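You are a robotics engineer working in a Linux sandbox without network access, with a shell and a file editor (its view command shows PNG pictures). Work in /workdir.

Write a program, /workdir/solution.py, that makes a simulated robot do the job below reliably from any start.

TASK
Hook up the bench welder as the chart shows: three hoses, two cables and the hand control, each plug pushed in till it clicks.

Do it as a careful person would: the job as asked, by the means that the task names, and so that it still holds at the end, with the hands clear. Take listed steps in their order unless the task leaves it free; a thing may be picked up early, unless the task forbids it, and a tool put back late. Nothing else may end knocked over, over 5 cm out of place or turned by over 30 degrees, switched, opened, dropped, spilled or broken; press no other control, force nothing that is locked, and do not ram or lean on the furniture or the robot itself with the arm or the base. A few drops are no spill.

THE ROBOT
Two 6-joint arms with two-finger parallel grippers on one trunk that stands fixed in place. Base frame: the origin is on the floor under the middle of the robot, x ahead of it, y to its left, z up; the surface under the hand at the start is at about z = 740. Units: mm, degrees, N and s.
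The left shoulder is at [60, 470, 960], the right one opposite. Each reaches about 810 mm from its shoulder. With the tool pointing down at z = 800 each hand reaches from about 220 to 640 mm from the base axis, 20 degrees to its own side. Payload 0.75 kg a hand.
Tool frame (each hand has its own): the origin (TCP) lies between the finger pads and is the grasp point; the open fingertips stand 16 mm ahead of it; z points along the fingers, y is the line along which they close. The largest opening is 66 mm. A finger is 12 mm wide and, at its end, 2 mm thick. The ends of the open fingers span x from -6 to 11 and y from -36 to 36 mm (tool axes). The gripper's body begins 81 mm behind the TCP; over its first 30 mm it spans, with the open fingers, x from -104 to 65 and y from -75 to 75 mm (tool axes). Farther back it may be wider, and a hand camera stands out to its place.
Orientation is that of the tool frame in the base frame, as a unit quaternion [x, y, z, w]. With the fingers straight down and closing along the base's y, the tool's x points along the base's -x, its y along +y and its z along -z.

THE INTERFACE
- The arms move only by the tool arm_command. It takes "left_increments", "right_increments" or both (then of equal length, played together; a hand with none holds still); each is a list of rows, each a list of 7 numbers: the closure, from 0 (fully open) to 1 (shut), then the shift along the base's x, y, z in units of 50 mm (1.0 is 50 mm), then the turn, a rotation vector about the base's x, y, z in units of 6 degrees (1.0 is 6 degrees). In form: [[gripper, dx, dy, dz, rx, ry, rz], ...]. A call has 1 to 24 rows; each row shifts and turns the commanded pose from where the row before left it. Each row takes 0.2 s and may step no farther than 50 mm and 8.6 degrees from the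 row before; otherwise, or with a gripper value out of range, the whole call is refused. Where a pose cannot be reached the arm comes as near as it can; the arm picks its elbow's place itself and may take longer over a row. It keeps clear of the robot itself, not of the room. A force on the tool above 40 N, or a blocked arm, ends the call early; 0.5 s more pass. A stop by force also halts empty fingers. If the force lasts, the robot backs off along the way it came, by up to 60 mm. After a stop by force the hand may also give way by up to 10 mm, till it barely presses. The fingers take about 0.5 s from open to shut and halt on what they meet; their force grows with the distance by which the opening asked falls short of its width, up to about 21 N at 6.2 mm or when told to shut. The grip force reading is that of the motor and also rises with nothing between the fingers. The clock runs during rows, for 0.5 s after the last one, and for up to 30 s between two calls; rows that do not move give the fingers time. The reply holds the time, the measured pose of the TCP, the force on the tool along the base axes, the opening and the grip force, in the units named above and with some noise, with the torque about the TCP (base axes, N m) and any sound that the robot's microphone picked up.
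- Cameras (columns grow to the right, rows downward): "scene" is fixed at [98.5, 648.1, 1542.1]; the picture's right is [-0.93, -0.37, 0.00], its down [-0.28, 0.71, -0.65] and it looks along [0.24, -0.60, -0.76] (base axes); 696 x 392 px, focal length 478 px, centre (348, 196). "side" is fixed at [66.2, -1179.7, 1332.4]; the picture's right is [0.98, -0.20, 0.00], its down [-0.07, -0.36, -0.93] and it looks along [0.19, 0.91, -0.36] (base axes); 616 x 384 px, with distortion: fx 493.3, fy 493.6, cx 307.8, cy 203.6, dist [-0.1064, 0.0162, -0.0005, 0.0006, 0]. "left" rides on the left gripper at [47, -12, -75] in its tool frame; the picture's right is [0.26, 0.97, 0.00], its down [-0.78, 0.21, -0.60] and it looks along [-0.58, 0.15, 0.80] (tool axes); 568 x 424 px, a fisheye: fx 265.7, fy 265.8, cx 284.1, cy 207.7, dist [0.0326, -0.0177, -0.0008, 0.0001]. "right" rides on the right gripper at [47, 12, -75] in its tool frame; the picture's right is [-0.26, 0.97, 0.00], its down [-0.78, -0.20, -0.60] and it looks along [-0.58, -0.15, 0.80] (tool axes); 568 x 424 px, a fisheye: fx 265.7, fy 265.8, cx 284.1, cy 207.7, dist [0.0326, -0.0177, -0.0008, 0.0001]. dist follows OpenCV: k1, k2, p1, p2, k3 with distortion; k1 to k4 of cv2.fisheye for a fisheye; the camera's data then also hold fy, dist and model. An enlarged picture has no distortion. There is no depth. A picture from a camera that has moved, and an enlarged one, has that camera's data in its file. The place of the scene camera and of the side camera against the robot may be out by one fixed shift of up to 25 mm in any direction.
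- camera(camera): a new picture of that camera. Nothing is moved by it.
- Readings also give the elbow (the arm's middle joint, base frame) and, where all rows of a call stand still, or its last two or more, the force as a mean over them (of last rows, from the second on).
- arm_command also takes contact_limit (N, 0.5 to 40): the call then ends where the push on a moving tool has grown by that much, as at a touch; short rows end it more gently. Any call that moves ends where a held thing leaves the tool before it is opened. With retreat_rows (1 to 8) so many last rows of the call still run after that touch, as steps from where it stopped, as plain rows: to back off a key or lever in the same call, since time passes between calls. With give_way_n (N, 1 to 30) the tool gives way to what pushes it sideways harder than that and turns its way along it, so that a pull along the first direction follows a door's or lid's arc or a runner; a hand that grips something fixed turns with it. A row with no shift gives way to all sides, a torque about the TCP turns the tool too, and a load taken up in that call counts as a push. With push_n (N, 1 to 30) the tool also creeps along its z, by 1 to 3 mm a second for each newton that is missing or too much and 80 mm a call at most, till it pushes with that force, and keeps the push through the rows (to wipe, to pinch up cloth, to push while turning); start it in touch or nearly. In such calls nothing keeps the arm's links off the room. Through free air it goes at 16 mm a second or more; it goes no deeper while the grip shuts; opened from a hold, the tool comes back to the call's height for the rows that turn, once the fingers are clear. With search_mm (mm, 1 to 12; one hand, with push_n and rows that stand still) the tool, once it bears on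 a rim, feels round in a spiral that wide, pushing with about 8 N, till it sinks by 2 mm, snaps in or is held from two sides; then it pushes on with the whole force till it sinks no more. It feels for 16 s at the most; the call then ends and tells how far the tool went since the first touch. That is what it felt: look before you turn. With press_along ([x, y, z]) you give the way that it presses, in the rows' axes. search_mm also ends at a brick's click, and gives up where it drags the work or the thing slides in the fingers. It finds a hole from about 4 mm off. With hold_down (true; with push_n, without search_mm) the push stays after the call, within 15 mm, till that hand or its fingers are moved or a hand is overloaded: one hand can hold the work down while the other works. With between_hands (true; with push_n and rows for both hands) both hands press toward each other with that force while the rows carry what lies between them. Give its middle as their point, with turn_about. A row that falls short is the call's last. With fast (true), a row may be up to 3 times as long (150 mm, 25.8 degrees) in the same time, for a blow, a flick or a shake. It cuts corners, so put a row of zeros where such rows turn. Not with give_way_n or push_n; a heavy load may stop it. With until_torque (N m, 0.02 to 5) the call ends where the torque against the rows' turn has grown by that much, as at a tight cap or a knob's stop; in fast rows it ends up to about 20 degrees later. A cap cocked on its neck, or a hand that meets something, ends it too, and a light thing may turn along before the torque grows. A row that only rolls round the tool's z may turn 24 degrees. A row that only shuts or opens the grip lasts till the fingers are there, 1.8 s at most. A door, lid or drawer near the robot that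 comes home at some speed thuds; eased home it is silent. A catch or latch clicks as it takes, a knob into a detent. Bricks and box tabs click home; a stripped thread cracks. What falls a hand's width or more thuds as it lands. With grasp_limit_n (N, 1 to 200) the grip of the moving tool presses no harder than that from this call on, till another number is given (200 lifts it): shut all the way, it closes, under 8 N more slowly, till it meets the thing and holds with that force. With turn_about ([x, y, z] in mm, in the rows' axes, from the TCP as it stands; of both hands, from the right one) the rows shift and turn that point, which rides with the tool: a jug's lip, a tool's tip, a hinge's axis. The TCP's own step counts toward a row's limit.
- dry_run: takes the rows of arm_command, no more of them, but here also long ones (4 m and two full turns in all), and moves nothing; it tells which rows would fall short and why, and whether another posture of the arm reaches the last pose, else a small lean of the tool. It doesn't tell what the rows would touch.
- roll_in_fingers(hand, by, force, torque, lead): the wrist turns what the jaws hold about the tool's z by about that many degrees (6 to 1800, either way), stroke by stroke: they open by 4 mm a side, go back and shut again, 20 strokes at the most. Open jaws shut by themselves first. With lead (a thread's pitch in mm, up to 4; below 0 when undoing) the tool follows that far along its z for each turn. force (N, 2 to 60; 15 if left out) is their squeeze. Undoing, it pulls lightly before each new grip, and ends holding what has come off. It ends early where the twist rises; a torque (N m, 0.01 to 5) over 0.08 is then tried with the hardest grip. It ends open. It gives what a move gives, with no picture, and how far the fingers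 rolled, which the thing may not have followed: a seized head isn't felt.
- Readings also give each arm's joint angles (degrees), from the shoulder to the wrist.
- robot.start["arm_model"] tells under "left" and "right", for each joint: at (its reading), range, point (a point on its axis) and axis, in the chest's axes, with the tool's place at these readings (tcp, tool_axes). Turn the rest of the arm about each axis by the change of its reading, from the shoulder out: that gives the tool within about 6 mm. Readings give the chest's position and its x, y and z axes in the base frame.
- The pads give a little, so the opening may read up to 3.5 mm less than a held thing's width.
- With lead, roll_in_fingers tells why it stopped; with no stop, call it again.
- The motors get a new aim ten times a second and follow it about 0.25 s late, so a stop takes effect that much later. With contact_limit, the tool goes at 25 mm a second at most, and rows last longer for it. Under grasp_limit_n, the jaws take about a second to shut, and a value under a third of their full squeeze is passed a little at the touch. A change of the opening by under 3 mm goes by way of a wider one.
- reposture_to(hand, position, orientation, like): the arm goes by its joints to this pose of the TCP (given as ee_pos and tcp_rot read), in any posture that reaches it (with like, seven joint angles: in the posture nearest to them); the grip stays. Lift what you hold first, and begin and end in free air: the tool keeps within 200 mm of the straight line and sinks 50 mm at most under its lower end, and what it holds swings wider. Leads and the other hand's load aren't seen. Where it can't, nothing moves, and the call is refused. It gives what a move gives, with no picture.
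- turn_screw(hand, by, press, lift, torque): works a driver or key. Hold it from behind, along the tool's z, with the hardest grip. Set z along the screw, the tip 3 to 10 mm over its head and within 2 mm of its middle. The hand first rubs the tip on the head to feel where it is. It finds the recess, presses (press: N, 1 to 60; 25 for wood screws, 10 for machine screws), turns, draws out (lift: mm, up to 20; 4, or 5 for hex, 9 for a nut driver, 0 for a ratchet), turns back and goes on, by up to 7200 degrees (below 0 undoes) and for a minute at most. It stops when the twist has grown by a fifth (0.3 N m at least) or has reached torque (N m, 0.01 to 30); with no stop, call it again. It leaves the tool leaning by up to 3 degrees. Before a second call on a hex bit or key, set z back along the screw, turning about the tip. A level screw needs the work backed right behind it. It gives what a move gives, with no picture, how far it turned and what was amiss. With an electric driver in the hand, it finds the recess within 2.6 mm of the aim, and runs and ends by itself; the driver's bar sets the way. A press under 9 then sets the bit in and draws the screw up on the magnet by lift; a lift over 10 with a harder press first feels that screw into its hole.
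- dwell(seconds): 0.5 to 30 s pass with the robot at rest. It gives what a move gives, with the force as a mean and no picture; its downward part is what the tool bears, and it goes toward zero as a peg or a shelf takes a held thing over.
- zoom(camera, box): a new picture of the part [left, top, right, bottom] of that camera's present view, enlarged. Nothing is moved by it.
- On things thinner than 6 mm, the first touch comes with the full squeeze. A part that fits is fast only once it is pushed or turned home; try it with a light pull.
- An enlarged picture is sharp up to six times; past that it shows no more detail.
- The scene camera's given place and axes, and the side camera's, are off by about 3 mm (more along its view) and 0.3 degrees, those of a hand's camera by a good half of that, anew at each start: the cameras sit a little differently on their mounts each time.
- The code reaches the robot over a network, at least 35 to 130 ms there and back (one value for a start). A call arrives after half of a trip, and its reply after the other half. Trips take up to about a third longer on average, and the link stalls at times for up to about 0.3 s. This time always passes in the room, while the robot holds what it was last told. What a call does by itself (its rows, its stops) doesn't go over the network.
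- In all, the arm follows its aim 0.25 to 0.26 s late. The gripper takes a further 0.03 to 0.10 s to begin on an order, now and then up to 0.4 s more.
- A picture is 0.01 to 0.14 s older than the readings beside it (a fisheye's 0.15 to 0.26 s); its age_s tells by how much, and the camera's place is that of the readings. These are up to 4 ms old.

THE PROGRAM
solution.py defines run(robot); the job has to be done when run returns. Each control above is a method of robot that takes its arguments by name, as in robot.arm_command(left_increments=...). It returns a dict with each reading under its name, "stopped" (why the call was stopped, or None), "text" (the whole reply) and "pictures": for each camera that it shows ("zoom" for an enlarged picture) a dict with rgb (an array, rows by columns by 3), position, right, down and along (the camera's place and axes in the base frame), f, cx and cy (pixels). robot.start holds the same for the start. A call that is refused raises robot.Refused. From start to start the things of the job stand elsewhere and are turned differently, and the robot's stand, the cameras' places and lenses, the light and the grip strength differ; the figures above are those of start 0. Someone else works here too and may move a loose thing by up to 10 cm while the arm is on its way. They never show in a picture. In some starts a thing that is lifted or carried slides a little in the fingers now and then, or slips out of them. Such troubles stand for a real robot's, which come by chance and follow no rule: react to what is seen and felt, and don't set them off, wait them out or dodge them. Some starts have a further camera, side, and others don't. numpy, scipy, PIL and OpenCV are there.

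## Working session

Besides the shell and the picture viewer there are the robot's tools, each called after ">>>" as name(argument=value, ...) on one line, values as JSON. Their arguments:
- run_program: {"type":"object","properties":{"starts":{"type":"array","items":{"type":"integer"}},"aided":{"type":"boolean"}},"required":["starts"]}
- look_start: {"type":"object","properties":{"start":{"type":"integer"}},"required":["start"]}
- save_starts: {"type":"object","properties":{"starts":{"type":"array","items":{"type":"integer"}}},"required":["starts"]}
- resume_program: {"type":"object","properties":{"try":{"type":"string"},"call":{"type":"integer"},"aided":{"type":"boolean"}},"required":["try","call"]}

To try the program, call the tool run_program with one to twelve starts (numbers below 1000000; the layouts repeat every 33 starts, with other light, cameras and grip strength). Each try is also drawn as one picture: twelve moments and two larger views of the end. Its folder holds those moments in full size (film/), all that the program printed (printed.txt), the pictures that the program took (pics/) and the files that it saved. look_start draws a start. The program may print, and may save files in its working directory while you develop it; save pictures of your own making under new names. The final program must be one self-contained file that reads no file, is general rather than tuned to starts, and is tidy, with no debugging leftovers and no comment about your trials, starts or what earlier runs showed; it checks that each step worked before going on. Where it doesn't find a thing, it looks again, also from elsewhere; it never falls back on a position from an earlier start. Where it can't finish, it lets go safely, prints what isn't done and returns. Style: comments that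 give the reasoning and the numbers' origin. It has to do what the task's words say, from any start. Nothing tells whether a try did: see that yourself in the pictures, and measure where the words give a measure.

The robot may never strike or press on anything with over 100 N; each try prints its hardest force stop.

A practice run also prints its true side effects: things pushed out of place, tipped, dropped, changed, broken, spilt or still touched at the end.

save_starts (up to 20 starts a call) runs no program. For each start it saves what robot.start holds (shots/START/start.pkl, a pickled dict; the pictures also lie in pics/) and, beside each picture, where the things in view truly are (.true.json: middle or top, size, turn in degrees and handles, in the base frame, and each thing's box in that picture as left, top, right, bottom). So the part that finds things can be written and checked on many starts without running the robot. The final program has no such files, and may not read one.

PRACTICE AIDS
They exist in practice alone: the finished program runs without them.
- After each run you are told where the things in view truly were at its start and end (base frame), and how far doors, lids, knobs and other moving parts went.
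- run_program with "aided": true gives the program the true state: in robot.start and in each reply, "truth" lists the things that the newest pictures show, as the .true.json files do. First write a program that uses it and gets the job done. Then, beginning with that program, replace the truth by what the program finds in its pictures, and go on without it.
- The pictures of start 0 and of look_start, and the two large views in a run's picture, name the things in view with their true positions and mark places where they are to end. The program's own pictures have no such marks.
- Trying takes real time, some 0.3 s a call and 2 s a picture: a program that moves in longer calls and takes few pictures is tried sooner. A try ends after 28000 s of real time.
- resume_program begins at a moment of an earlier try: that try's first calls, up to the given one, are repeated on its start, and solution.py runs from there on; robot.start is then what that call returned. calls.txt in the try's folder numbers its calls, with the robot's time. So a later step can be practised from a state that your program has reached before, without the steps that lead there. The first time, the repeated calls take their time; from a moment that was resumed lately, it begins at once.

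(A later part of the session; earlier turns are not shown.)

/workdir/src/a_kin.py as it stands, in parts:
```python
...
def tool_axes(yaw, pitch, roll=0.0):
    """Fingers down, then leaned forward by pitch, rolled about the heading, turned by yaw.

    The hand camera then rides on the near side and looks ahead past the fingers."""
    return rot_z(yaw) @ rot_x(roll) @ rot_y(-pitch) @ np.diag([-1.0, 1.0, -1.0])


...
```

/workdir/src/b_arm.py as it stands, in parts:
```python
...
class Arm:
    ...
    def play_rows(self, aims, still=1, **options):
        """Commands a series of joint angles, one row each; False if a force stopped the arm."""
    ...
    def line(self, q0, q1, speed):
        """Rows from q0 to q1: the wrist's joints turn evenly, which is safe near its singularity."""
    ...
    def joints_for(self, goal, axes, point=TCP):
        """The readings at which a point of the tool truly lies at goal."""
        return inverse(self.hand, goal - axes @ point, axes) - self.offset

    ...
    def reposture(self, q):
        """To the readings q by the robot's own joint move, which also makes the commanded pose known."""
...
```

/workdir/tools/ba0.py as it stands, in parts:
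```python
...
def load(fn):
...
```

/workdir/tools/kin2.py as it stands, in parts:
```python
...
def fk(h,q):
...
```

>>> run_program(starts=[0,5])

```text
start 0: the program ran to its end; ended at 134 s after 100 calls; force stops 0; side effects: none; picture: runs/012_start0/film.png
truly, at the start (base frame, mm): blue hose middle [330.0, 251.0, 744.0]; blue plug middle [395.0, 331.0, 748.0], turned -78.0 degrees; blue plug middle [422.0, 204.0, 748.0], turned -78.0 degrees; red hose middle [271.0, 234.0, 744.0]; red plug middle [356.0, 385.0, 748.0], turned -76.0 degrees; red plug middle [416.0, 140.0, 748.0], turned -76.0 degrees; green hose middle [314.0, -14.0, 744.0]; green plug middle [392.0, 41.0, 747.0], turned -91.0 degrees; green plug middle [391.0, -72.0, 747.0], turned -91.0 degrees; black cable middle [239.0, -51.0, 744.0]; black plug middle [336.0, 83.0, 751.0], turned -80.0 degrees; black plug middle [374.0, -145.0, 751.0], turned -80.0 degrees; yellow cable middle [299.0, -366.0, 745.0]; yellow plug middle [360.0, -278.0, 751.0], turned -75.0 degrees; yellow plug middle [396.0, -411.0, 751.0], turned -75.0 degrees; grey lead middle [252.0, -236.0, 745.0]
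truly, at the end (base frame, mm): blue hose middle [330.0, 251.0, 744.0]; blue plug middle [395.0, 331.0, 748.0], turned -78.0 degrees; blue plug middle [422.0, 204.0, 748.0], turned -78.0 degrees; red hose middle [271.0, 234.0, 744.0]; red plug middle [356.0, 385.0, 748.0], turned -76.0 degrees; red plug middle [416.0, 140.0, 748.0], turned -76.0 degrees; green hose middle [314.0, -14.0, 744.0]; green plug middle [392.0, 41.0, 747.0], turned -91.0 degrees; green plug middle [391.0, -72.0, 747.0], turned -91.0 degrees; black cable middle [239.0, -51.0, 744.0]; black plug middle [336.0, 83.0, 751.0], turned -80.0 degrees; black plug middle [374.0, -145.0, 751.0], turned -80.0 degrees; yellow cable middle [299.0, -366.0, 745.0]; yellow plug middle [360.0, -278.0, 751.0], turned -75.0 degrees; yellow plug middle [396.0, -411.0, 751.0], turned -75.0 degrees; grey lead middle [252.0, -236.0, 745.0]
left 420 [-26.1  -0.8  -1.7] [-14.4   1.    0.8] [-7.2 -0.3 -0. ] [-3.2  0.1  0.3] [-4.  -0.6 -1.2] [-4.   1.5 -2. ] [4.8 0.3 0.9] rot [0.21 0.11 0.14] q5 -13.0
left 300 [-22.3   1.2   2.2] [-14.4   0.7   0.7] [-6.2 -0.1 -0.2] [-4.3 -1.5 -0.7] [-2.9 -1.1 -0.2] [-1.1 -1.1  2. ] [ 5.  -0.1  1.8] rot [ 0.18 -0.11  0.16] q5 -31.0
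left 200 [-23.8   1.3   2.6] [-13.1   0.1  -0.4] [-7.3 -0.2  0. ] [-4.1  0.2 -0.2] [-3.  -1.3 -0.3] [-3.1 -1.1 -0.3] [4.2 1.6 1.5] rot [ 0.07 -0.22  0.48] q5 -40.0
left 100 [-21.9  -1.8  -2.5] [-15.1  -0.6  -1.6] [-8.6  1.3 -3.1] [-4.6 -1.2 -0.9] [-2.5 -1.1  0.3] [-2.1 -1.2  0.7] [ 5.4  2.3 -0.7] rot [0.17 0.15 0.02] q5 -39.0
left 30 [-21.3   3.   -2.3] [-15.8  -1.3  -0.8] [-7.2 -1.5  0.2] [-4.8 -0.5  0.1] [-2.9  0.   0.1] [-1.   0.1  0.5] [3.5 0.1 0.3] rot [ 0.38 -0.11 -0.02] q5 -45.0
left 400 [-26.4   0.1  -0.3] [-13.2   0.8  -0.5] [-7.9 -0.3 -0.2] [-3.5 -0.   1.9] [-2.7  0.2  0.5] [-2.  -0.4 -0.4] [ 3.   1.6 -1.8] rot [0.16 0.19 0.39] q5 -12.0
[[ 0.01 -0.74 -0.2   0.03  0.17  0.26]
 [ 0.05  0.58  0.49  0.4   0.15  0.78]]
right 420 [-20.1   1.2   3.4] [-13.2   0.4   0.3] [-8.7 -0.7  0.3] [-4.4 -1.1  0.3] [-2.2  0.9 -0.3] [-2.4 -0.5  0.7] [6.  0.6 1.3] rot [ 0.28 -0.12 -0.09] q5 -9.0
right 300 [-17.6   4.7   2.6] [-15.1   1.6  -1.3] [-8.9  0.6 -0.7] [-3.9  0.7  1. ] [-1.2  2.1  1.5] [-2.6 -0.4 -0.8] [3.6 0.1 0.9] rot [-0.44 -0.19  0.1 ] q5 -29.0
right 200 [-23.2   0.7   2.2] [-16.2   1.1  -0.7] [-6.9 -0.2  0.1] [-3.2  2.   0.4] [-1.3  0.4  1.4] [-2.   0.6  0.2] [4.  0.5 0.1] rot [-0.09 -0.19  0.08] q5 -34.0
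right 100 [-24.2  -0.5  -1.9] [-14.2  -0.    0.5] [-7.2  1.3  0.6] [-4.4 -1.1  0.7] [-2.6  1.1  0.1] [-2.  -0.7 -1.1] [ 5.3 -1.6  0.2] rot [-0.28 -0.06 -0.35] q5 -39.0
right 30 [-26.6  -0.4  -1.1] [-14.3  -0.7  -0.1] [-6.8  0.5  0.4] [-3.6  0.2 -0.5] [-3.2  0.8 -0.7] [-1.7 -0.  -0.2] [4.2 0.  0.8] rot [ 0.11 -0.22  0.28] q5 -47.0
right 400 [-27.9  -5.3  -5. ] [-13.5   0.3   1.8] [-6.2  0.8  0.1] [-5.2  0.6 -1.4] [-2.5 -0.6 -0.3] [-0.7  1.2  1.7] [ 2.9 -2.4 -0.8] rot [-0.09  0.03 -0.2 ] q5 -18.0
[[-0.24 -0.26 -0.53 -0.09  0.12  0.21]
 [ 0.16  0.35  0.3   0.48  0.07  0.17]]
[[2.39 0.86 0.79 0.97 1.   0.86 1.28]
 [2.56 0.94 0.95 0.87 0.75 1.09 1.07]]

start 5: the program ran to its end; ended at 139 s after 100 calls; force stops 0; side effects: none; picture: runs/012_start5/film.png
truly, at the start (base frame, mm): blue hose middle [370.0, 260.0, 744.0]; blue plug middle [457.0, 315.0, 748.0], turned -98.0 degrees; blue plug middle [440.0, 186.0, 748.0], turned -97.0 degrees; red hose middle [381.0, 224.0, 744.0]; red plug middle [479.0, 365.0, 748.0], turned -81.0 degrees; red plug middle [516.0, 115.0, 748.0], turned -82.0 degrees; green hose middle [384.0, -74.0, 744.0]; green plug middle [445.0, 0.0, 747.0], turned -76.0 degrees; green plug middle [472.0, -110.0, 747.0], turned -76.0 degrees; black cable middle [336.0, -67.0, 744.0]; black plug middle [457.0, 45.0, 751.0], turned -92.0 degrees; black plug middle [450.0, -186.0, 751.0], turned -92.0 degrees; yellow cable middle [376.0, -422.0, 745.0]; yellow plug middle [432.0, -331.0, 751.0], turned -72.0 degrees; yellow plug middle [475.0, -462.0, 751.0], turned -72.0 degrees; grey lead middle [361.0, -235.0, 745.0]
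truly, at the end (base frame, mm): blue hose middle [370.0, 260.0, 744.0]; blue plug middle [457.0, 315.0, 748.0], turned -98.0 degrees; blue plug middle [440.0, 186.0, 748.0], turned -97.0 degrees; red hose middle [381.0, 224.0, 744.0]; red plug middle [479.0, 365.0, 748.0], turned -81.0 degrees; red plug middle [516.0, 115.0, 748.0], turned -82.0 degrees; green hose middle [384.0, -74.0, 744.0]; green plug middle [445.0, 0.0, 747.0], turned -76.0 degrees; green plug middle [472.0, -110.0, 747.0], turned -76.0 degrees; black cable middle [336.0, -67.0, 744.0]; black plug middle [457.0, 45.0, 751.0], turned -92.0 degrees; black plug middle [450.0, -186.0, 751.0], turned -92.0 degrees; yellow cable middle [376.0, -422.0, 745.0]; yellow plug middle [432.0, -331.0, 751.0], turned -72.0 degrees; yellow plug middle [475.0, -462.0, 751.0], turned -72.0 degrees; grey lead middle [361.0, -235.0, 745.0]
left 420 [-25.8   0.5  -1.5] [-13.1  -0.9  -0.1] [-7.3 -0.3 -0.5] [-3.9 -0.7 -0.6] [-3.1 -0.3 -0. ] [-2.1  0.1  1.1] [ 4.6  1.4 -1.5] rot [0.73 0.03 0.28] q5 -14.0
left 300 [-24.1   2.7   1. ] [-14.   -0.4  -0.3] [-7.6  0.4 -0.3] [-3.2 -0.6  0.6] [-3.3 -0.8 -0.1] [-1.5  0.4  0.2] [ 3.8 -0.5  0.2] rot [-0.06  0.06 -0.36] q5 -30.0
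left 200 [-25.9   2.6   0.4] [-12.9   0.1   0.2] [-7.5 -1.1 -0.8] [-4.9 -0.5 -1.1] [-1.9  0.5 -0. ] [-1.6  0.1  0.5] [3.1 0.6 0.2] rot [ 0.67 -0.13 -0.26] q5 -40.0
left 100 [-24.2   0.4   0.3] [-13.8  -0.6  -1.9] [-7.1  0.  -0.5] [-4.6 -1.5  0.6] [-3.5 -1.4  0.1] [-1.2  0.4  0.3] [ 3.4  1.4 -0.9] rot [-0.08  0.3   0.7 ] q5 -39.0
left 30 [-23.    3.5  -1.1] [-14.9  -3.    1.3] [-7.  -0.   0.1] [-4.4  0.5 -0.3] [-3.3 -0.9 -0.1] [-1.7 -0.5  0.2] [ 4.2  1.2 -0.9] rot [ 0.31 -0.22  0.1 ] q5 -45.0
left 400 [-23.3   1.3  -0.6] [-14.1   1.   -0.1] [-7.1 -0.4 -0.2] [-3.8 -0.3 -0.3] [-3.3 -0.  -0. ] [-1.7 -0.2  0.7] [ 3.6 -0.3 -0.2] rot [-0.39 -0.09  0.35] q5 -12.0
[[-0.08 -0.38 -0.3  -0.4  -0.3   0.34]
 [ 0.09  0.29  0.38  0.82  0.21  0.83]]
right 420 [-19.6   3.2   4.1] [-15.    1.2   0.4] [-6.5 -1.   0.3] [-4.6 -0.6 -0.7] [-2.6 -0.6  0.1] [-1.4  1.3  0.3] [4.2 0.5 0.2] rot [-0.5  -0.2   0.64] q5 -10.0
right 300 [-20.5   3.1   5.6] [-14.3   2.3  -0.1] [-5.6 -1.9 -0.6] [-4.3 -0.6  0.3] [-3.8 -1.2  0.2] [-2.1 -0.4 -1. ] [4.3 0.5 0.8] rot [-0.12 -0.22  0.3 ] q5 -28.0
right 200 [-24.5  -1.7  -0.4] [-14.5   1.1  -0.1] [-6.8  0.7 -0.5] [-4.9 -0.3 -0.5] [-2.6 -0.5  0.2] [-1.7  0.6  0.6] [5.  0.5 0. ] rot [-0.46 -0.11  0.39] q5 -34.0
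right 100 [-24.8  -1.2  -0.4] [-14.8   1.1  -0.9] [-6.1  0.1 -0.3] [-4.3 -0.1 -0.3] [-2.7  0.4  0.4] [0.6 1.3 3.4] [ 4.   0.1 -0.5] rot [-0.6  -0.14 -0.03] q5 -40.0
right 30 [-25.6  -1.4  -3.2] [-14.5  -0.4  -0.2] [-6.3 -0.1 -0.5] [-4.1  1.3  1. ] [-3.3  0.6  0.9] [-1.3 -0.3  0.3] [ 3.   0.4 -0.7] rot [-0.59 -0.38  0.62] q5 -47.0
right 400 [-26.7  -6.2  -3.3] [-14.3   0.3   0.3] [-6.5  0.7 -0.6] [-4.6 -0.7 -0.7] [-2.6  0.2  0.3] [-1.5  0.6  0.1] [ 2.5  0.4 -0.4] rot [-0.23 -0.16  0.35] q5 -19.0
[[-0.13 -0.56 -0.44 -0.38 -0.02 -0.07]
 [ 0.07  0.33  0.26  0.06  0.06  0.22]]
[[2.79 1.32 0.77 0.76 0.73 0.64 0.78]
 [2.49 0.75 0.47 0.64 0.31 1.13 0.68]]
```

```bash
cd /workdir && cat src/a_kin.py src/b_arm.py - > solution.py <<'E'
np.set_printoptions(precision=2,suppress=True,linewidth=200)
import pickle
def run(robot):
    a=Arm(robot,'left'); L=[]
    q0=a.joints_for(np.array([380,250,850.]),tool_axes(0,40))
    a.reposture(q0); sg=np.array([-1,1,-1,-1,1,-1.])
    def step(d,n=1,still=1,tag=''):
        s=a.aim.copy(); q=a.q.copy()
        a.play_rows([s+sg*d*(i+1)/n for i in range(n)],still); L.append((tag,d,n,a.aim.copy(),a.q.copy()))
        print(tag,d,n,'lag',(a.aim-a.q)*sg,'dq',(a.q-q)*sg)
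    for d,n,m in ((.05,1,14),(.15,1,10),(.3,1,8),(.6,1,8),(.6,6,8),(1.2,2,6)):
        a.play_rows(a.line(a.aim,q0-2*sg,20)); step(2,2,tag='eng')
        for i in range(m): step(d,n)
    pickle.dump(L,open('out.pkl','wb'))
E
```

```text
(no output)
```

>>> run_program(starts=[0])

```text
start 0: the program ran to its end; ended at 81 s after 67 calls; force stops 0; side effects: none; picture: runs/013_start0/film.png
truly, at the start (base frame, mm): blue hose middle [330.0, 251.0, 744.0]; blue plug middle [395.0, 331.0, 748.0], turned -78.0 degrees; blue plug middle [422.0, 204.0, 748.0], turned -78.0 degrees; red hose middle [271.0, 234.0, 744.0]; red plug middle [356.0, 385.0, 748.0], turned -76.0 degrees; red plug middle [416.0, 140.0, 748.0], turned -76.0 degrees; green hose middle [314.0, -14.0, 744.0]; green plug middle [392.0, 41.0, 747.0], turned -91.0 degrees; green plug middle [391.0, -72.0, 747.0], turned -91.0 degrees; black cable middle [239.0, -51.0, 744.0]; black plug middle [336.0, 83.0, 751.0], turned -80.0 degrees; black plug middle [374.0, -145.0, 751.0], turned -80.0 degrees; yellow cable middle [299.0, -366.0, 745.0]; yellow plug middle [360.0, -278.0, 751.0], turned -75.0 degrees; yellow plug middle [396.0, -411.0, 751.0], turned -75.0 degrees; grey lead middle [252.0, -236.0, 745.0]
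truly, at the end (base frame, mm): blue hose middle [330.0, 251.0, 744.0]; blue plug middle [395.0, 331.0, 748.0], turned -78.0 degrees; blue plug middle [422.0, 204.0, 748.0], turned -78.0 degrees; red hose middle [271.0, 234.0, 744.0]; red plug middle [356.0, 385.0, 748.0], turned -76.0 degrees; red plug middle [416.0, 140.0, 748.0], turned -76.0 degrees; green hose middle [314.0, -14.0, 744.0]; green plug middle [392.0, 41.0, 747.0], turned -91.0 degrees; green plug middle [391.0, -72.0, 747.0], turned -91.0 degrees; black cable middle [239.0, -51.0, 744.0]; black plug middle [336.0, 83.0, 751.0], turned -80.0 degrees; black plug middle [374.0, -145.0, 751.0], turned -80.0 degrees; yellow cable middle [299.0, -366.0, 745.0]; yellow plug middle [360.0, -278.0, 751.0], turned -75.0 degrees; yellow plug middle [396.0, -411.0, 751.0], turned -75.0 degrees; grey lead middle [252.0, -236.0, 745.0]
 0.3   0.21  1.    0.4  -0.2 ]
 0.3 1 lag [-0.   -0.08  0.53  0.89  0.   -0.94] dq [ 0.46  0.05  0.28 -0.6   0.5   1.4 ]
 0.3 1 lag [ 0.19 -0.12  0.45  1.29  0.2  -0.84] dq [ 0.1   0.34  0.38 -0.1   0.1   0.2 ]
 0.3 1 lag [ 0.2  -0.22  0.41  1.09  0.2  -1.04] dq [0.29 0.4  0.34 0.5  0.3  0.5 ]
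 0.3 1 lag [ 0.27 -0.15  0.59  0.29  0.1  -0.14] dq [ 0.24  0.23  0.12  1.1   0.4  -0.6 ]
eng 2 2 lag [ 0.14 -0.3   0.76 -0.21  0.2   0.56] dq [1.46 0.77 1.17 1.9  1.1  1.4 ]
 0.6 1 lag [ 0.31 -0.32  0.55  0.09  0.2   0.06] dq [0.44 0.62 0.81 0.3  0.6  1.1 ]
 0.6 1 lag [ 0.36 -0.24  0.57  0.49  0.3   0.16] dq [0.54 0.52 0.58 0.2  0.5  0.5 ]
 0.6 1 lag [ 0.2  -0.33  0.61  0.09  0.2   0.06] dq [0.76 0.69 0.56 1.   0.7  0.7 ]
 0.6 1 lag [ 0.14 -0.36  0.51  0.59 -0.1  -0.14] dq [0.66 0.63 0.7  0.1  0.9  0.8 ]
 0.6 1 lag [ 0.12 -0.12  0.34  1.49  0.2  -1.24] dq [ 0.63  0.37  0.77 -0.3   0.3   1.7 ]
 0.6 1 lag [-0.07 -0.17  0.45  1.19  0.1  -1.14] dq [0.78 0.64 0.49 0.9  0.7  0.5 ]
 0.6 1 lag [ 0.07 -0.33  0.35  1.19  0.1  -1.04] dq [0.46 0.77 0.7  0.6  0.6  0.5 ]
 0.6 1 lag [ 0.21 -0.29  0.27  1.19  0.2  -1.04] dq [0.46 0.56 0.68 0.6  0.5  0.6 ]
eng 2 2 lag [-0.22 -0.11  0.79 -0.11 -0.2  -0.24] dq [1.7  0.83 1.21 1.9  1.8  2.2 ]
 0.6 6 lag [ 0.15 -0.38  0.5   0.29  0.3   0.16] dq [0.23 0.87 0.89 0.2  0.1  0.2 ]
 0.6 6 lag [ 0.15 -0.55  0.27  0.69  0.   -0.44] dq [0.6  0.77 0.83 0.2  0.9  1.2 ]
 0.6 6 lag [ 0.41 -0.38  0.36  1.29  0.5  -0.74] dq [ 0.34  0.43  0.52 -0.    0.1   0.9 ]
 0.6 6 lag [ 0.4  -0.35  0.34  0.99  0.6  -0.64] dq [0.61 0.58 0.62 0.9  0.5  0.5 ]
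 0.6 6 lag [ 0.1  -0.11  0.5   1.09  0.1  -1.04] dq [0.9  0.36 0.44 0.5  1.1  1.  ]
 0.6 6 lag [ 0.54 -0.39  0.36  1.49  0.6  -1.04] dq [0.17 0.88 0.74 0.2  0.1  0.6 ]
 0.6 6 lag [ 0.41 -0.18  0.54  1.09  0.6  -0.84] dq [0.73 0.39 0.43 1.   0.6  0.4 ]
 0.6 6 lag [ 0.18 -0.12  0.5   1.49  0.1  -1.54] dq [0.82 0.53 0.64 0.2  1.1  1.3 ]
eng 2 2 lag [ 0.03 -0.24  0.46  1.09  0.2  -0.94] dq [1.66 0.95 1.49 0.7  1.4  2.6 ]
 1.2 2 lag [ 0.27 -0.07  0.45  1.19  0.2  -0.94] dq [0.97 1.03 1.2  1.1  1.2  1.2 ]
 1.2 2 lag [ 0.05 -0.15  0.43  1.19  0.1  -1.24] dq [1.42 1.28 1.22 1.2  1.3  1.5 ]
 1.2 2 lag [ 0.25 -0.05  0.29  1.99  0.4  -1.64] dq [0.99 1.1  1.34 0.4  0.9  1.6 ]
 1.2 2 lag [ 0.37 -0.01  0.33  1.99  0.3  -1.54] dq [1.08 1.16 1.16 1.2  1.3  1.1 ]
 1.2 2 lag [ 0.21 -0.02  0.43  2.09  0.1  -1.84] dq [1.37 1.21 1.1  1.1  1.4  1.5 ]
 1.2 2 lag [ 0.17 -0.18  0.17  2.69  0.2  -2.54] dq [1.23 1.36 1.46 0.6  1.1  1.9 ]
```

```bash
cd /workdir && head -36 runs/013*/printed.txt
```

```text
eng 2 2 lag [-0.01 -0.06  0.7   0.99  0.1  -0.44] dq [1.45 0.93 1.38 0.9  1.3  1.9 ]
 0.05 1 lag [ 0.04 -0.02  0.7   1.04  0.15 -0.39] dq [ 0.    0.02  0.05 -0.    0.   -0.  ]
 0.05 1 lag [ 0.09 -0.06  0.71  0.99  0.2  -0.74] dq [0.01 0.09 0.04 0.1  0.   0.4 ]
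 0.05 1 lag [ 0.17 -0.01  0.53  1.14  0.25 -0.99] dq [-0.03  0.    0.23 -0.1   0.    0.3 ]
 0.05 1 lag [ 0.2   0.03  0.55  1.19  0.3  -0.94] dq [ 0.01  0.01  0.04 -0.    0.   -0.  ]
 0.05 1 lag [ 0.08  0.02  0.55 -0.16 -0.05  0.21] dq [ 0.17  0.06  0.04  1.4   0.4  -1.1 ]
 0.05 1 lag [ 0.14  0.05  0.62 -0.21  0.    0.26] dq [-0.01  0.02 -0.02  0.1   0.   -0.  ]
 0.05 1 lag [ 0.12 -0.14  0.66 -0.26 -0.05  0.41] dq [ 0.07  0.24  0.01  0.1   0.1  -0.1 ]
 0.05 1 lag [ 0.18 -0.1   0.7  -0.21  0.    0.46] dq [-0.01  0.01  0.01 -0.    0.   -0.  ]
 0.05 1 lag [ 0.22 -0.06  0.72 -0.06  0.05  0.41] dq [ 0.01  0.02  0.03 -0.1   0.    0.1 ]
 0.05 1 lag [ 0.15 -0.19  0.69 -0.01  0.1   0.36] dq [ 0.12  0.18  0.08 -0.    0.    0.1 ]
 0.05 1 lag [ 0.15 -0.36  0.59  0.04  0.05  0.41] dq [ 0.05  0.21  0.15 -0.    0.1  -0.  ]
 0.05 1 lag [ 0.16 -0.35  0.57  0.09  0.1   0.46] dq [ 0.05  0.04  0.06 -0.    0.   -0.  ]
 0.05 1 lag [ 0.17 -0.33  0.6   0.14  0.15 -0.09] dq [ 0.03  0.03  0.03 -0.    0.    0.6 ]
 0.05 1 lag [ 0.21 -0.35  0.42  0.29  0.2  -0.34] dq [ 0.02  0.06  0.23 -0.1   0.    0.3 ]
eng 2 2 lag [-0.04 -0.13  0.72  0.09  0.    0.16] dq [1.89 0.6  1.05 1.8  2.   1.6 ]
 0.15 1 lag [-0.02 -0.18  0.73 -0.06 -0.05  0.31] dq [ 0.14  0.2   0.14  0.3   0.2  -0.  ]
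 0.15 1 lag [ 0.09 -0.17  0.83 -0.11  0.1   0.26] dq [0.03 0.14 0.05 0.2  0.   0.2 ]
 0.15 1 lag [ 0.19 -0.23  0.68  0.04  0.25  0.11] dq [ 0.05  0.21  0.3  -0.    0.    0.3 ]
 0.15 1 lag [ 0.13 -0.31  0.56  0.29  0.3   0.06] dq [ 0.21  0.23  0.27 -0.1   0.1   0.2 ]
 0.15 1 lag [-0.07 -0.2   0.61  0.54 -0.25 -0.49] dq [ 0.35  0.04  0.1  -0.1   0.7   0.7 ]
 0.15 1 lag [ 0.08 -0.09  0.69  0.69 -0.1  -0.34] dq [ 0.    0.03  0.07 -0.    0.   -0.  ]
 0.15 1 lag [ 0.17 -0.12  0.43  1.34  0.05 -1.09] dq [ 0.05  0.18  0.42 -0.5   0.    0.9 ]
 0.15 1 lag [-0.13 -0.    0.54  0.79 -0.1  -0.74] dq [ 0.45  0.03  0.03  0.7   0.3  -0.2 ]
 0.15 1 lag [ 0.02 -0.14  0.66  0.04  0.05 -0.09] dq [-0.    0.29  0.03  0.9   0.   -0.5 ]
 0.15 1 lag [ 0.16 -0.11  0.76  0.09  0.2   0.06] dq [ 0.01  0.12  0.05  0.1   0.   -0.  ]
eng 2 2 lag [-0.2  -0.3   0.5   0.59 -0.1  -0.54] dq [1.91 1.   1.43 1.4  1.8  2.3 ]
 0.3 1 lag [-0.02 -0.41  0.36  0.79  0.1  -0.44] dq [0.12 0.41 0.43 0.1  0.1  0.2 ]
 0.3 1 lag [-0.03 -0.27  0.61  0.39  0.   -0.34] dq [0.31 0.16 0.06 0.7  0.4  0.2 ]
 0.3 1 lag [ 0.15 -0.33  0.42  0.69  0.3  -0.34] dq [ 0.12  0.36  0.48 -0.    0.    0.3 ]
 0.3 1 lag [ 0.15 -0.33  0.51 -0.01  0.2   0.16] dq [ 0.3   0.3   0.21  1.    0.4  -0.2 ]
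 0.3 1 lag [-0.   -0.08  0.53  0.89  0.   -0.94] dq [ 0.46  0.05  0.28 -0.6   0.5   1.4 ]
 0.3 1 lag [ 0.19 -0.12  0.45  1.29  0.2  -0.84] dq [ 0.1   0.34  0.38 -0.1   0.1   0.2 ]
 0.3 1 lag [ 0.2  -0.22  0.41  1.09  0.2  -1.04] dq [0.29 0.4  0.34 0.5  0.3  0.5 ]
 0.3 1 lag [ 0.27 -0.15  0.59  0.29  0.1  -0.14] dq [ 0.24  0.23  0.12  1.1   0.4  -0.6 ]
eng 2 2 lag [ 0.14 -0.3   0.76 -0.21  0.2   0.56] dq [1.46 0.77 1.17 1.9  1.1  1.4 ]
```

```bash
cd /workdir && cat src/a_kin.py src/b_arm.py - > solution.py <<'E'
np.set_printoptions(precision=2,suppress=True,linewidth=200)
import pickle
def run(robot):
    a=Arm(robot,'left'); L=[]; last=[0]
    rd=a.read
    def read(r): last[0]=r; rd(r)
    a.read=read
    q0=a.joints_for(np.array([380,250,850.]),tool_axes(0,40))
    a.reposture(q0); sg=np.array([-1,1,-1,-1,1,-1.])
    def step(d,n=1,still=2,tag=''):
        s=a.aim.copy(); q=a.q.copy()
        a.play_rows([s+sg*d*(i+1)/n for i in range(n)],still); L.append((tag,d,n,a.aim.copy(),a.q.copy(),last[0]))
    for d,n,m in ((0,1,5),(.002,1,8),(.05,1,14),(.3,1,10),(1.2,2,8)):
        a.play_rows(a.line(a.aim,q0-2*sg,20)); step(2,2,tag='eng')
        for i in range(m): step(d,n)
    for j in range(6):
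        e=np.eye(6)[j]
        a.play_rows(a.line(a.aim,q0-2*sg,20)); step(2,2,tag='eng')
        for i in range(4): step(e*.7,1,tag='j%d'%j)
    pickle.dump(L,open('out.pkl','wb'))
E
cat > tools/tau.py <<'E'
import pickle,sys,numpy as np
sys.path.insert(0,'/workdir/tools')
from kin2 import fk
np.set_printoptions(precision=2,suppress=True,linewidth=220,formatter={'float':lambda x:'%5.2f'%x})
L=pickle.load(open(sys.argv[1],'rb'));sg=np.array([-1,1,-1,-1,1,-1.])
for tag,d,n,aim,q,r in L:
    p,R,A,P=fk('left',q); F=np.array(r['left_mean force']); M=np.array(r['left_moment'])
    tau=np.array([A[j]@(np.cross(p-P[j],F)/1000+M) for j in range(6)])
    print('%4s %5.3f'%(tag,np.max(d)),(aim-q)*sg,-tau*sg)
E
```

```text
(no output)
```

>>> run_program(starts=[0])

```text
start 0: the program ran to its end; ended at 115 s after 92 calls; force stops 0; side effects: none; picture: runs/014_start0/film.png
truly, at the start (base frame, mm): blue hose middle [330.0, 251.0, 744.0]; blue plug middle [395.0, 331.0, 748.0], turned -78.0 degrees; blue plug middle [422.0, 204.0, 748.0], turned -78.0 degrees; red hose middle [271.0, 234.0, 744.0]; red plug middle [356.0, 385.0, 748.0], turned -76.0 degrees; red plug middle [416.0, 140.0, 748.0], turned -76.0 degrees; green hose middle [314.0, -14.0, 744.0]; green plug middle [392.0, 41.0, 747.0], turned -91.0 degrees; green plug middle [391.0, -72.0, 747.0], turned -91.0 degrees; black cable middle [239.0, -51.0, 744.0]; black plug middle [336.0, 83.0, 751.0], turned -80.0 degrees; black plug middle [374.0, -145.0, 751.0], turned -80.0 degrees; yellow cable middle [299.0, -366.0, 745.0]; yellow plug middle [360.0, -278.0, 751.0], turned -75.0 degrees; yellow plug middle [396.0, -411.0, 751.0], turned -75.0 degrees; grey lead middle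 [252.0, -236.0, 745.0]
truly, at the end (base frame, mm): blue hose middle [330.0, 251.0, 744.0]; blue plug middle [395.0, 331.0, 748.0], turned -78.0 degrees; blue plug middle [422.0, 204.0, 748.0], turned -78.0 degrees; red hose middle [271.0, 234.0, 744.0]; red plug middle [356.0, 385.0, 748.0], turned -76.0 degrees; red plug middle [416.0, 140.0, 748.0], turned -76.0 degrees; green hose middle [314.0, -14.0, 744.0]; green plug middle [392.0, 41.0, 747.0], turned -91.0 degrees; green plug middle [391.0, -72.0, 747.0], turned -91.0 degrees; black cable middle [239.0, -51.0, 744.0]; black plug middle [336.0, 83.0, 751.0], turned -80.0 degrees; black plug middle [374.0, -145.0, 751.0], turned -80.0 degrees; yellow cable middle [299.0, -366.0, 745.0]; yellow plug middle [360.0, -278.0, 751.0], turned -75.0 degrees; yellow plug middle [396.0, -411.0, 751.0], turned -75.0 degrees; grey lead middle [252.0, -236.0, 745.0]
```

```bash
cd /workdir && python3 tools/tau.py runs/014*/out.pkl
```

```text
 eng 2.000 [-0.13 -0.02  0.82  0.69 -0.20 -0.54] [-0.35  0.24  1.90  0.45  0.78  0.05]
     0.000 [-0.13 -0.04  0.77  0.69 -0.20 -0.54] [-0.30  0.35  1.73  0.43  0.76  0.07]
     0.000 [-0.13 -0.04  0.74  0.69 -0.20 -0.54] [-0.44  0.29  1.72  0.42  0.79  0.07]
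     0.000 [-0.13 -0.02  0.70  0.69 -0.20 -0.54] [-0.23  0.46  1.36  0.35  0.65  0.06]
     0.000 [-0.11 -0.05  0.69  0.59 -0.20 -0.54] [-0.35  0.44  1.28  0.32  0.69  0.07]
     0.000 [-0.13 -0.05  0.65  0.59 -0.20 -0.54] [-0.31  0.48  1.00  0.28  0.60  0.10]
 eng 2.000 [ 0.20 -0.25  0.88 -0.21  0.00  0.56] [-0.46  0.21  1.84  0.41  0.83  0.05]
     0.002 [ 0.21 -0.27  0.82 -0.21  0.00  0.56] [-0.45  0.28  1.76  0.40  0.79  0.06]
     0.002 [ 0.22 -0.28  0.79 -0.21  0.00  0.57] [-0.39  0.32  1.63  0.38  0.76  0.05]
     0.002 [ 0.25 -0.35  0.73 -0.20  0.01  0.57] [-0.40  0.35  1.47  0.37  0.70  0.08]
     0.002 [ 0.25 -0.35  0.71 -0.30  0.01  0.57] [-0.20  0.66  0.70  0.23  0.59  0.08]
     0.002 [ 0.24 -0.36  0.70 -0.30  0.01  0.57] [-0.15  0.67  0.51  0.17  0.54  0.07]
     0.002 [ 0.24 -0.37  0.67 -0.30  0.01  0.57] [-0.24  0.53  0.64  0.24  0.53  0.11]
     0.002 [ 0.21 -0.35  0.68 -0.30 -0.09  0.58] [-0.13  0.51  0.53  0.20  0.43  0.08]
     0.002 [ 0.21 -0.39  0.65 -0.29 -0.08  0.58] [-0.15  0.60  0.37  0.15  0.43  0.07]
 eng 2.000 [ 0.23 -0.20  0.87  0.29  0.00  0.36] [-0.57  0.38  1.80  0.47  0.89  0.11]
     0.050 [ 0.10 -0.28  0.84  0.14  0.05  0.01] [-0.35  0.18  1.95  0.36  0.80 -0.03]
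     0.050 [ 0.15 -0.25  0.84  0.19  0.10  0.06] [-0.33 -0.01  1.85  0.39  0.71  0.02]
     0.050 [ 0.22 -0.17  0.64  0.74  0.15 -0.59] [-0.41 -0.32  2.14  0.36  0.64 -0.05]
     0.050 [ 0.26 -0.14  0.64  0.79  0.20 -0.54] [-0.53 -0.22  1.92  0.32  0.67 -0.04]
     0.050 [ 0.23 -0.16  0.57  0.84  0.25 -0.59] [-0.43 -0.11  2.03  0.33  0.71 -0.05]
     0.050 [ 0.28 -0.13  0.57  0.89  0.30 -0.54] [-0.48 -0.10  2.01  0.34  0.75 -0.04]
     0.050 [ 0.19 -0.07  0.61  0.94  0.35 -0.59] [-0.29 -0.16  1.62  0.26  0.62 -0.05]
     0.050 [ 0.10 -0.10  0.67 -0.21  0.00  0.26] [-0.15  0.75  0.67  0.20  0.59  0.05]
     0.050 [ 0.16 -0.05  0.71 -0.16  0.05  0.31] [-0.05  0.68  0.33  0.18  0.44  0.10]
     0.050 [ 0.11 -0.05  0.68 -0.11  0.10  0.26] [-0.25  0.15  1.76  0.30  0.74 -0.05]
     0.050 [ 0.11 -0.23  0.73 -0.06  0.05  0.41] [-0.35  0.41  1.66  0.41  0.74  0.07]
     0.050 [ 0.09 -0.26  0.55 -0.01  0.10  0.36] [-0.25  0.19  1.80  0.31  0.69 -0.04]
     0.050 [ 0.05 -0.25  0.56 -0.16  0.05  0.41] [-0.51  0.43  1.53  0.39  0.84  0.10]
     0.050 [ 0.10 -0.22  0.58 -0.11  0.10  0.46] [-0.27  0.67  0.96  0.27  0.66  0.07]
 eng 2.000 [ 0.21 -0.23  0.66  0.69  0.30 -0.04] [-0.39  0.33  1.75  0.44  0.79  0.09]
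     0.300 [ 0.43 -0.13  0.77  0.59  0.30 -0.24] [-0.43  0.54  1.56  0.40  0.84  0.08]
     0.300 [ 0.30 -0.20  0.50  0.79  0.40 -0.44] [-0.49  0.34  1.82  0.34  0.89  0.00]
     0.300 [ 0.34 -0.26  0.73 -0.21  0.30  0.46] [-0.32  0.50  1.60  0.38  0.78  0.07]
     0.300 [ 0.08 -0.26  0.48  0.69  0.00 -0.74] [-0.47 -0.01  2.13  0.31  0.85 -0.08]
     0.300 [ 0.22 -0.28  0.42  0.99  0.20 -0.54] [-0.39  0.13  2.20  0.34  0.86 -0.06]
     0.300 [ 0.48 -0.18  0.53  1.29  0.50 -0.64] [-0.49  0.37  1.84  0.39  0.80  0.05]
     0.300 [ 0.35 -0.19  0.72  0.39  0.30  0.26] [-0.49  0.60  1.55  0.40  0.83  0.11]
     0.300 [ 0.32 -0.32  0.46  0.59  0.50 -0.34] [-0.27  0.34  1.95  0.31  0.76 -0.05]
     0.300 [ 0.12 -0.07  0.66  0.89  0.00 -0.34] [-0.39  0.32  1.85  0.45  0.77  0.10]
     0.300 [ 0.15  0.04  0.53  1.29  0.10 -1.04] [-0.29  0.02  2.08  0.30  0.75 -0.07]
 eng 2.000 [ 0.12 -0.03  0.57  1.09  0.20 -0.74] [-0.54  0.12  2.05  0.51  0.87  0.10]
     1.200 [ 0.27 -0.23  0.43  0.99  0.20 -0.74] [-0.46  0.36  1.83  0.49  0.82  0.13]
     1.200 [-0.02 -0.22  0.58  0.69  0.00 -0.64] [-0.52  0.47  1.70  0.39  0.84  0.07]
     1.200 [ 0.07 -0.40  0.30  1.29  0.20 -0.74] [-0.34  0.46  1.55  0.37  0.69  0.09]
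     1.200 [-0.07 -0.09  0.52  1.39 -0.10 -0.94] [-0.31  0.38  1.73  0.40  0.69  0.10]
     1.200 [ 0.12 -0.47  0.63 -0.21  0.30  0.46] [-0.40  0.50  1.76  0.39  0.74  0.09]
     1.200 [ 0.28 -0.47  0.60  0.09  0.30 -0.04] [-0.26  0.63  1.56  0.30  0.64  0.05]
     1.200 [ 0.37 -0.26  0.65  0.79  0.40 -0.24] [-0.35  0.73  1.57  0.37  0.65  0.13]
     1.200 [-0.05 -0.29  0.66 -0.21 -0.10  0.16] [-0.24  0.79  1.22  0.26  0.55  0.08]
 eng 2.000 [-0.08 -0.32  0.57  0.69  0.00 -0.44] [-0.60  0.37  1.74  0.49  0.89  0.15]
  j0 0.700 [ 0.06 -0.32  0.53  0.19 -0.20 -0.14] [-0.21  0.44  1.20  0.22  0.47 -0.00]
  j0 0.700 [ 0.04 -0.35  0.46 -0.01 -0.20 -0.04] [-0.19  0.52  0.65  0.14  0.38  0.02]
  j0 0.700 [ 0.08 -0.43  0.46 -0.01 -0.10 -0.04] [-0.42  0.21  1.64  0.27  0.38 -0.05]
  j0 0.700 [ 0.19 -0.50  0.38 -0.01 -0.10 -0.04] [-0.42  0.67  0.97  0.31  0.48  0.12]
 eng 2.000 [ 0.04  0.00  0.47  1.19  0.00 -0.94] [-0.52  0.29  1.81  0.39  0.88  0.05]
  j1 0.700 [ 0.03 -0.07  0.41  1.09  0.00 -1.24] [-0.53  0.16  1.65  0.22  0.88 -0.07]
  j1 0.700 [-0.01  0.11  0.39  1.59  0.00 -1.64] [-0.60  0.04  1.86  0.24  0.70 -0.09]
  j1 0.700 [-0.02 -0.19  0.36  0.79  0.10 -0.64] [-0.65  0.37  1.43  0.32  0.49  0.04]
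  j1 0.700 [-0.01 -0.28  0.30  0.99  0.10 -0.84] [-0.44  0.21  1.80  0.32  0.69 -0.03]
 eng 2.000 [ 0.08  0.05  0.63  0.89 -0.10 -0.44] [-0.50  0.53  1.58  0.43  0.83  0.12]
  j2 0.700 [-0.15 -0.04  0.63  1.09 -0.20 -1.44] [-0.51  0.03  1.92  0.45  0.57  0.05]
  j2 0.700 [-0.16 -0.23  0.37  0.89 -0.20 -1.14] [-0.42  0.36  1.72  0.42  0.64  0.07]
  j2 0.700 [-0.15 -0.24  0.49  0.99 -0.20 -1.14] [-0.30 -0.13  1.86  0.41  0.48  0.02]
  j2 0.700 [-0.12 -0.26  0.52  1.39 -0.20 -1.44] [-0.42 -0.55  2.15  0.35  0.59 -0.07]
 eng 2.000 [ 0.01 -0.38  0.62 -0.01  0.20  0.26] [-0.48  0.49  1.70  0.43  0.89  0.10]
  j3 0.700 [-0.15 -0.40  0.53  0.49 -0.10 -0.54] [-0.35  0.30  1.89  0.35  0.76 -0.01]
  j3 0.700 [-0.09 -0.42  0.48  0.49 -0.20 -0.44] [-0.08  0.14  0.62  0.22  0.39  0.08]
  j3 0.700 [-0.14 -0.41  0.36  0.89  0.00 -0.84] [-0.70  0.17  1.60  0.35  0.46  0.05]
  j3 0.700 [-0.13 -0.40  0.37 -0.01 -0.10 -0.14] [ 0.20  0.18 -0.02  0.05  0.11  0.04]
 eng 2.000 [-0.23 -0.35  0.43  0.79 -0.10 -0.74] [-0.35  0.33  1.77  0.41  0.81  0.06]
  j4 0.700 [-0.25 -0.32  0.41  0.29  0.00 -0.34] [-0.36  0.27  1.16  0.24  0.64  0.02]
  j4 0.700 [-0.17 -0.51  0.37 -0.01  0.30  0.26] [-0.50  0.68  0.77  0.24  0.73  0.09]
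  j4 0.700 [-0.17 -0.48  0.40  0.49  0.00 -0.64] [ 0.05 -0.24  0.42 -0.04  0.24 -0.10]
  j4 0.700 [-0.04 -0.50  0.38  0.79  0.50 -0.84] [-0.47 -0.32  1.53  0.27  0.58  0.01]
 eng 2.000 [ 0.04  0.35  0.77  1.39  0.00 -1.24] [-0.52  0.44  1.71  0.47  0.88  0.13]
  j5 0.700 [ 0.00  0.13  0.59  1.39  0.00 -1.34] [-0.37  0.04  1.87  0.35  0.69 -0.01]
  j5 0.700 [-0.00  0.12  0.54  1.39  0.00 -1.54] [-0.56 -0.13  1.88  0.32  0.67 -0.04]
  j5 0.700 [ 0.00  0.04  0.50  1.29  0.00 -0.94] [-0.55  0.35  1.59  0.40  0.72  0.07]
  j5 0.700 [-0.02 -0.05  0.42  1.49  0.00 -1.44] [-0.66  0.10  1.85  0.28  0.77 -0.05]
```

```bash
cd /workdir && cat > tools/tau2.py <<'E'
import pickle,sys,numpy as np
sys.path.insert(0,'/workdir/tools')
from kin2 import fk,Rot
np.set_printoptions(precision=2,suppress=True,linewidth=220,formatter={'float':lambda x:'%5.2f'%x})
L=pickle.load(open(sys.argv[1],'rb'))
for tag,d,n,aim,q,r in L:
    p,R,A,P=fk('left',q); p0,R0,_,_=fk('left',aim)
    print('%4s %5.3f'%(tag,np.max(d)),p-p0,Rot.from_matrix(R@R0.T).as_rotvec(degrees=True),np.array(r['left_mean force']))
E
python3 tools/tau2.py runs/014*/out.pkl | sed -n '1,1p;7,7p;16,56p'
```

```text
 eng 2.000 [-4.30  4.90 -4.70] [ 0.57  0.94  0.16] [-5.13  3.97  2.90]
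 eng 2.000 [-4.80  3.70 -5.40] [ 0.58  0.64  0.06] [-4.71  4.07  2.65]
 eng 2.000 [-5.40  3.80 -5.50] [ 0.46  0.83  0.29] [-4.80  4.30  3.18]
     0.050 [-4.66  4.50 -5.70] [ 0.82  0.77  0.05] [-5.00  4.18  2.67]
     0.050 [-4.81  4.40 -5.50] [ 0.78  0.75  0.11] [-4.52  3.64  1.89]
     0.050 [-4.67  3.40 -4.61] [ 0.80  0.80  0.01] [-4.32  4.22  1.02]
     0.050 [-4.83  3.31 -4.41] [ 0.76  0.78  0.07] [-3.67  4.14  1.20]
     0.050 [-4.38  3.30 -4.21] [ 0.77  0.74  0.14] [-4.39  4.30  1.64]
     0.050 [-4.54  3.20 -4.01] [ 0.73  0.73  0.20] [-4.29  4.27  1.72]
     0.050 [-4.30  4.00 -3.81] [ 0.76  0.71  0.32] [-3.62  3.08  1.18]
     0.050 [-3.35  2.90 -3.51] [ 0.49  0.42 -0.07] [-3.20  2.04  3.32]
     0.050 [-3.71  2.90 -3.41] [ 0.47  0.42 -0.02] [-2.48  1.09  2.74]
     0.050 [-3.37  3.20 -3.21] [ 0.49  0.39  0.06] [-4.67  3.59  2.36]
     0.050 [-3.92  3.59 -4.71] [ 0.51  0.59  0.19] [-4.83  3.79  3.10]
     0.050 [-3.08  2.99 -4.11] [ 0.45  0.49  0.23] [-4.78  3.79  2.50]
     0.050 [-2.84  2.98 -4.01] [ 0.44  0.45  0.16] [-4.33  3.75  2.99]
     0.050 [-3.10  2.98 -3.91] [ 0.41  0.44  0.22] [-3.62  2.65  3.34]
 eng 2.000 [-4.60  4.10 -4.90] [ 0.64  0.76  0.49] [-4.90  3.88  2.92]
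     0.300 [-5.64  3.20 -4.61] [ 0.81  0.72  0.04] [-4.67  3.84  3.56]
     0.300 [-4.18  3.09 -4.01] [ 0.78  0.64  0.23] [-4.76  4.35  3.00]
     0.300 [-4.42  3.05 -4.61] [ 0.74  0.44  0.02] [-4.96  3.71  3.29]
     0.300 [-3.67  2.89 -4.59] [ 0.74  0.79 -0.09] [-4.86  4.51  2.16]
     0.300 [-4.11  2.61 -4.57] [ 0.60  0.81  0.27] [-5.47  4.65  2.68]
     0.300 [-5.45  2.71 -4.44] [ 0.76  0.82  0.36] [-4.91  4.38  3.03]
     0.300 [-5.10  3.09 -4.69] [ 0.55  0.66  0.34] [-4.77  3.96  3.52]
     0.300 [-3.94  2.95 -4.44] [ 0.89  0.57  0.19] [-5.49  4.24  3.06]
     0.300 [-4.69  3.28 -4.38] [ 0.38  0.88  0.34] [-5.26  3.90  2.94]
     0.300 [-4.33  2.90 -3.32] [ 0.55  0.83  0.15] [-5.23  4.04  2.18]
 eng 2.000 [-4.20  3.80 -3.70] [ 0.64  0.80  0.30] [-5.04  4.39  2.51]
     1.200 [-4.27  2.39 -4.29] [ 0.71  0.79  0.08] [-5.13  4.09  3.08]
     1.200 [-3.74  3.85 -4.84] [ 0.71  0.84  0.09] [-4.79  4.08  3.35]
     1.200 [-3.42  3.16 -5.16] [ 0.57  0.93  0.52] [-4.77  3.48  3.05]
     1.200 [-3.98  3.64 -4.42] [ 0.36  1.02  0.41] [-5.24  3.52  2.98]
     1.200 [-3.81  3.67 -5.95] [ 0.74  0.60  0.24] [-5.42  3.80  3.36]
     1.200 [-4.71  2.65 -6.23] [ 0.90  0.70 -0.07] [-5.27  3.44  3.54]
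     1.200 [-5.45  2.59 -5.37] [ 0.66  0.79  0.32] [-5.51  3.57  3.74]
     1.200 [-3.82  3.27 -5.46] [ 0.53  0.72 -0.05] [-4.77  2.85  3.59]
 eng 2.000 [-3.50  4.40 -5.30] [ 0.68  0.89  0.30] [-4.66  4.19  3.02]
  j0 0.700 [-3.56  2.37 -4.90] [ 0.51  0.74 -0.13] [-3.62  3.10  2.56]
  j0 0.700 [-2.98  2.02 -4.60] [ 0.49  0.63 -0.19] [-2.42  2.07  2.39]
  j0 0.700 [-3.15  2.13 -5.00] [ 0.61  0.65 -0.18] [-3.67  4.28  2.17]
  j0 0.700 [-3.26  1.21 -5.10] [ 0.60  0.65 -0.28] [-3.27  3.11  3.10]
 eng 2.000 [-3.70  3.10 -3.30] [ 0.49  0.84  0.20] [-4.67  4.25  2.81]
```

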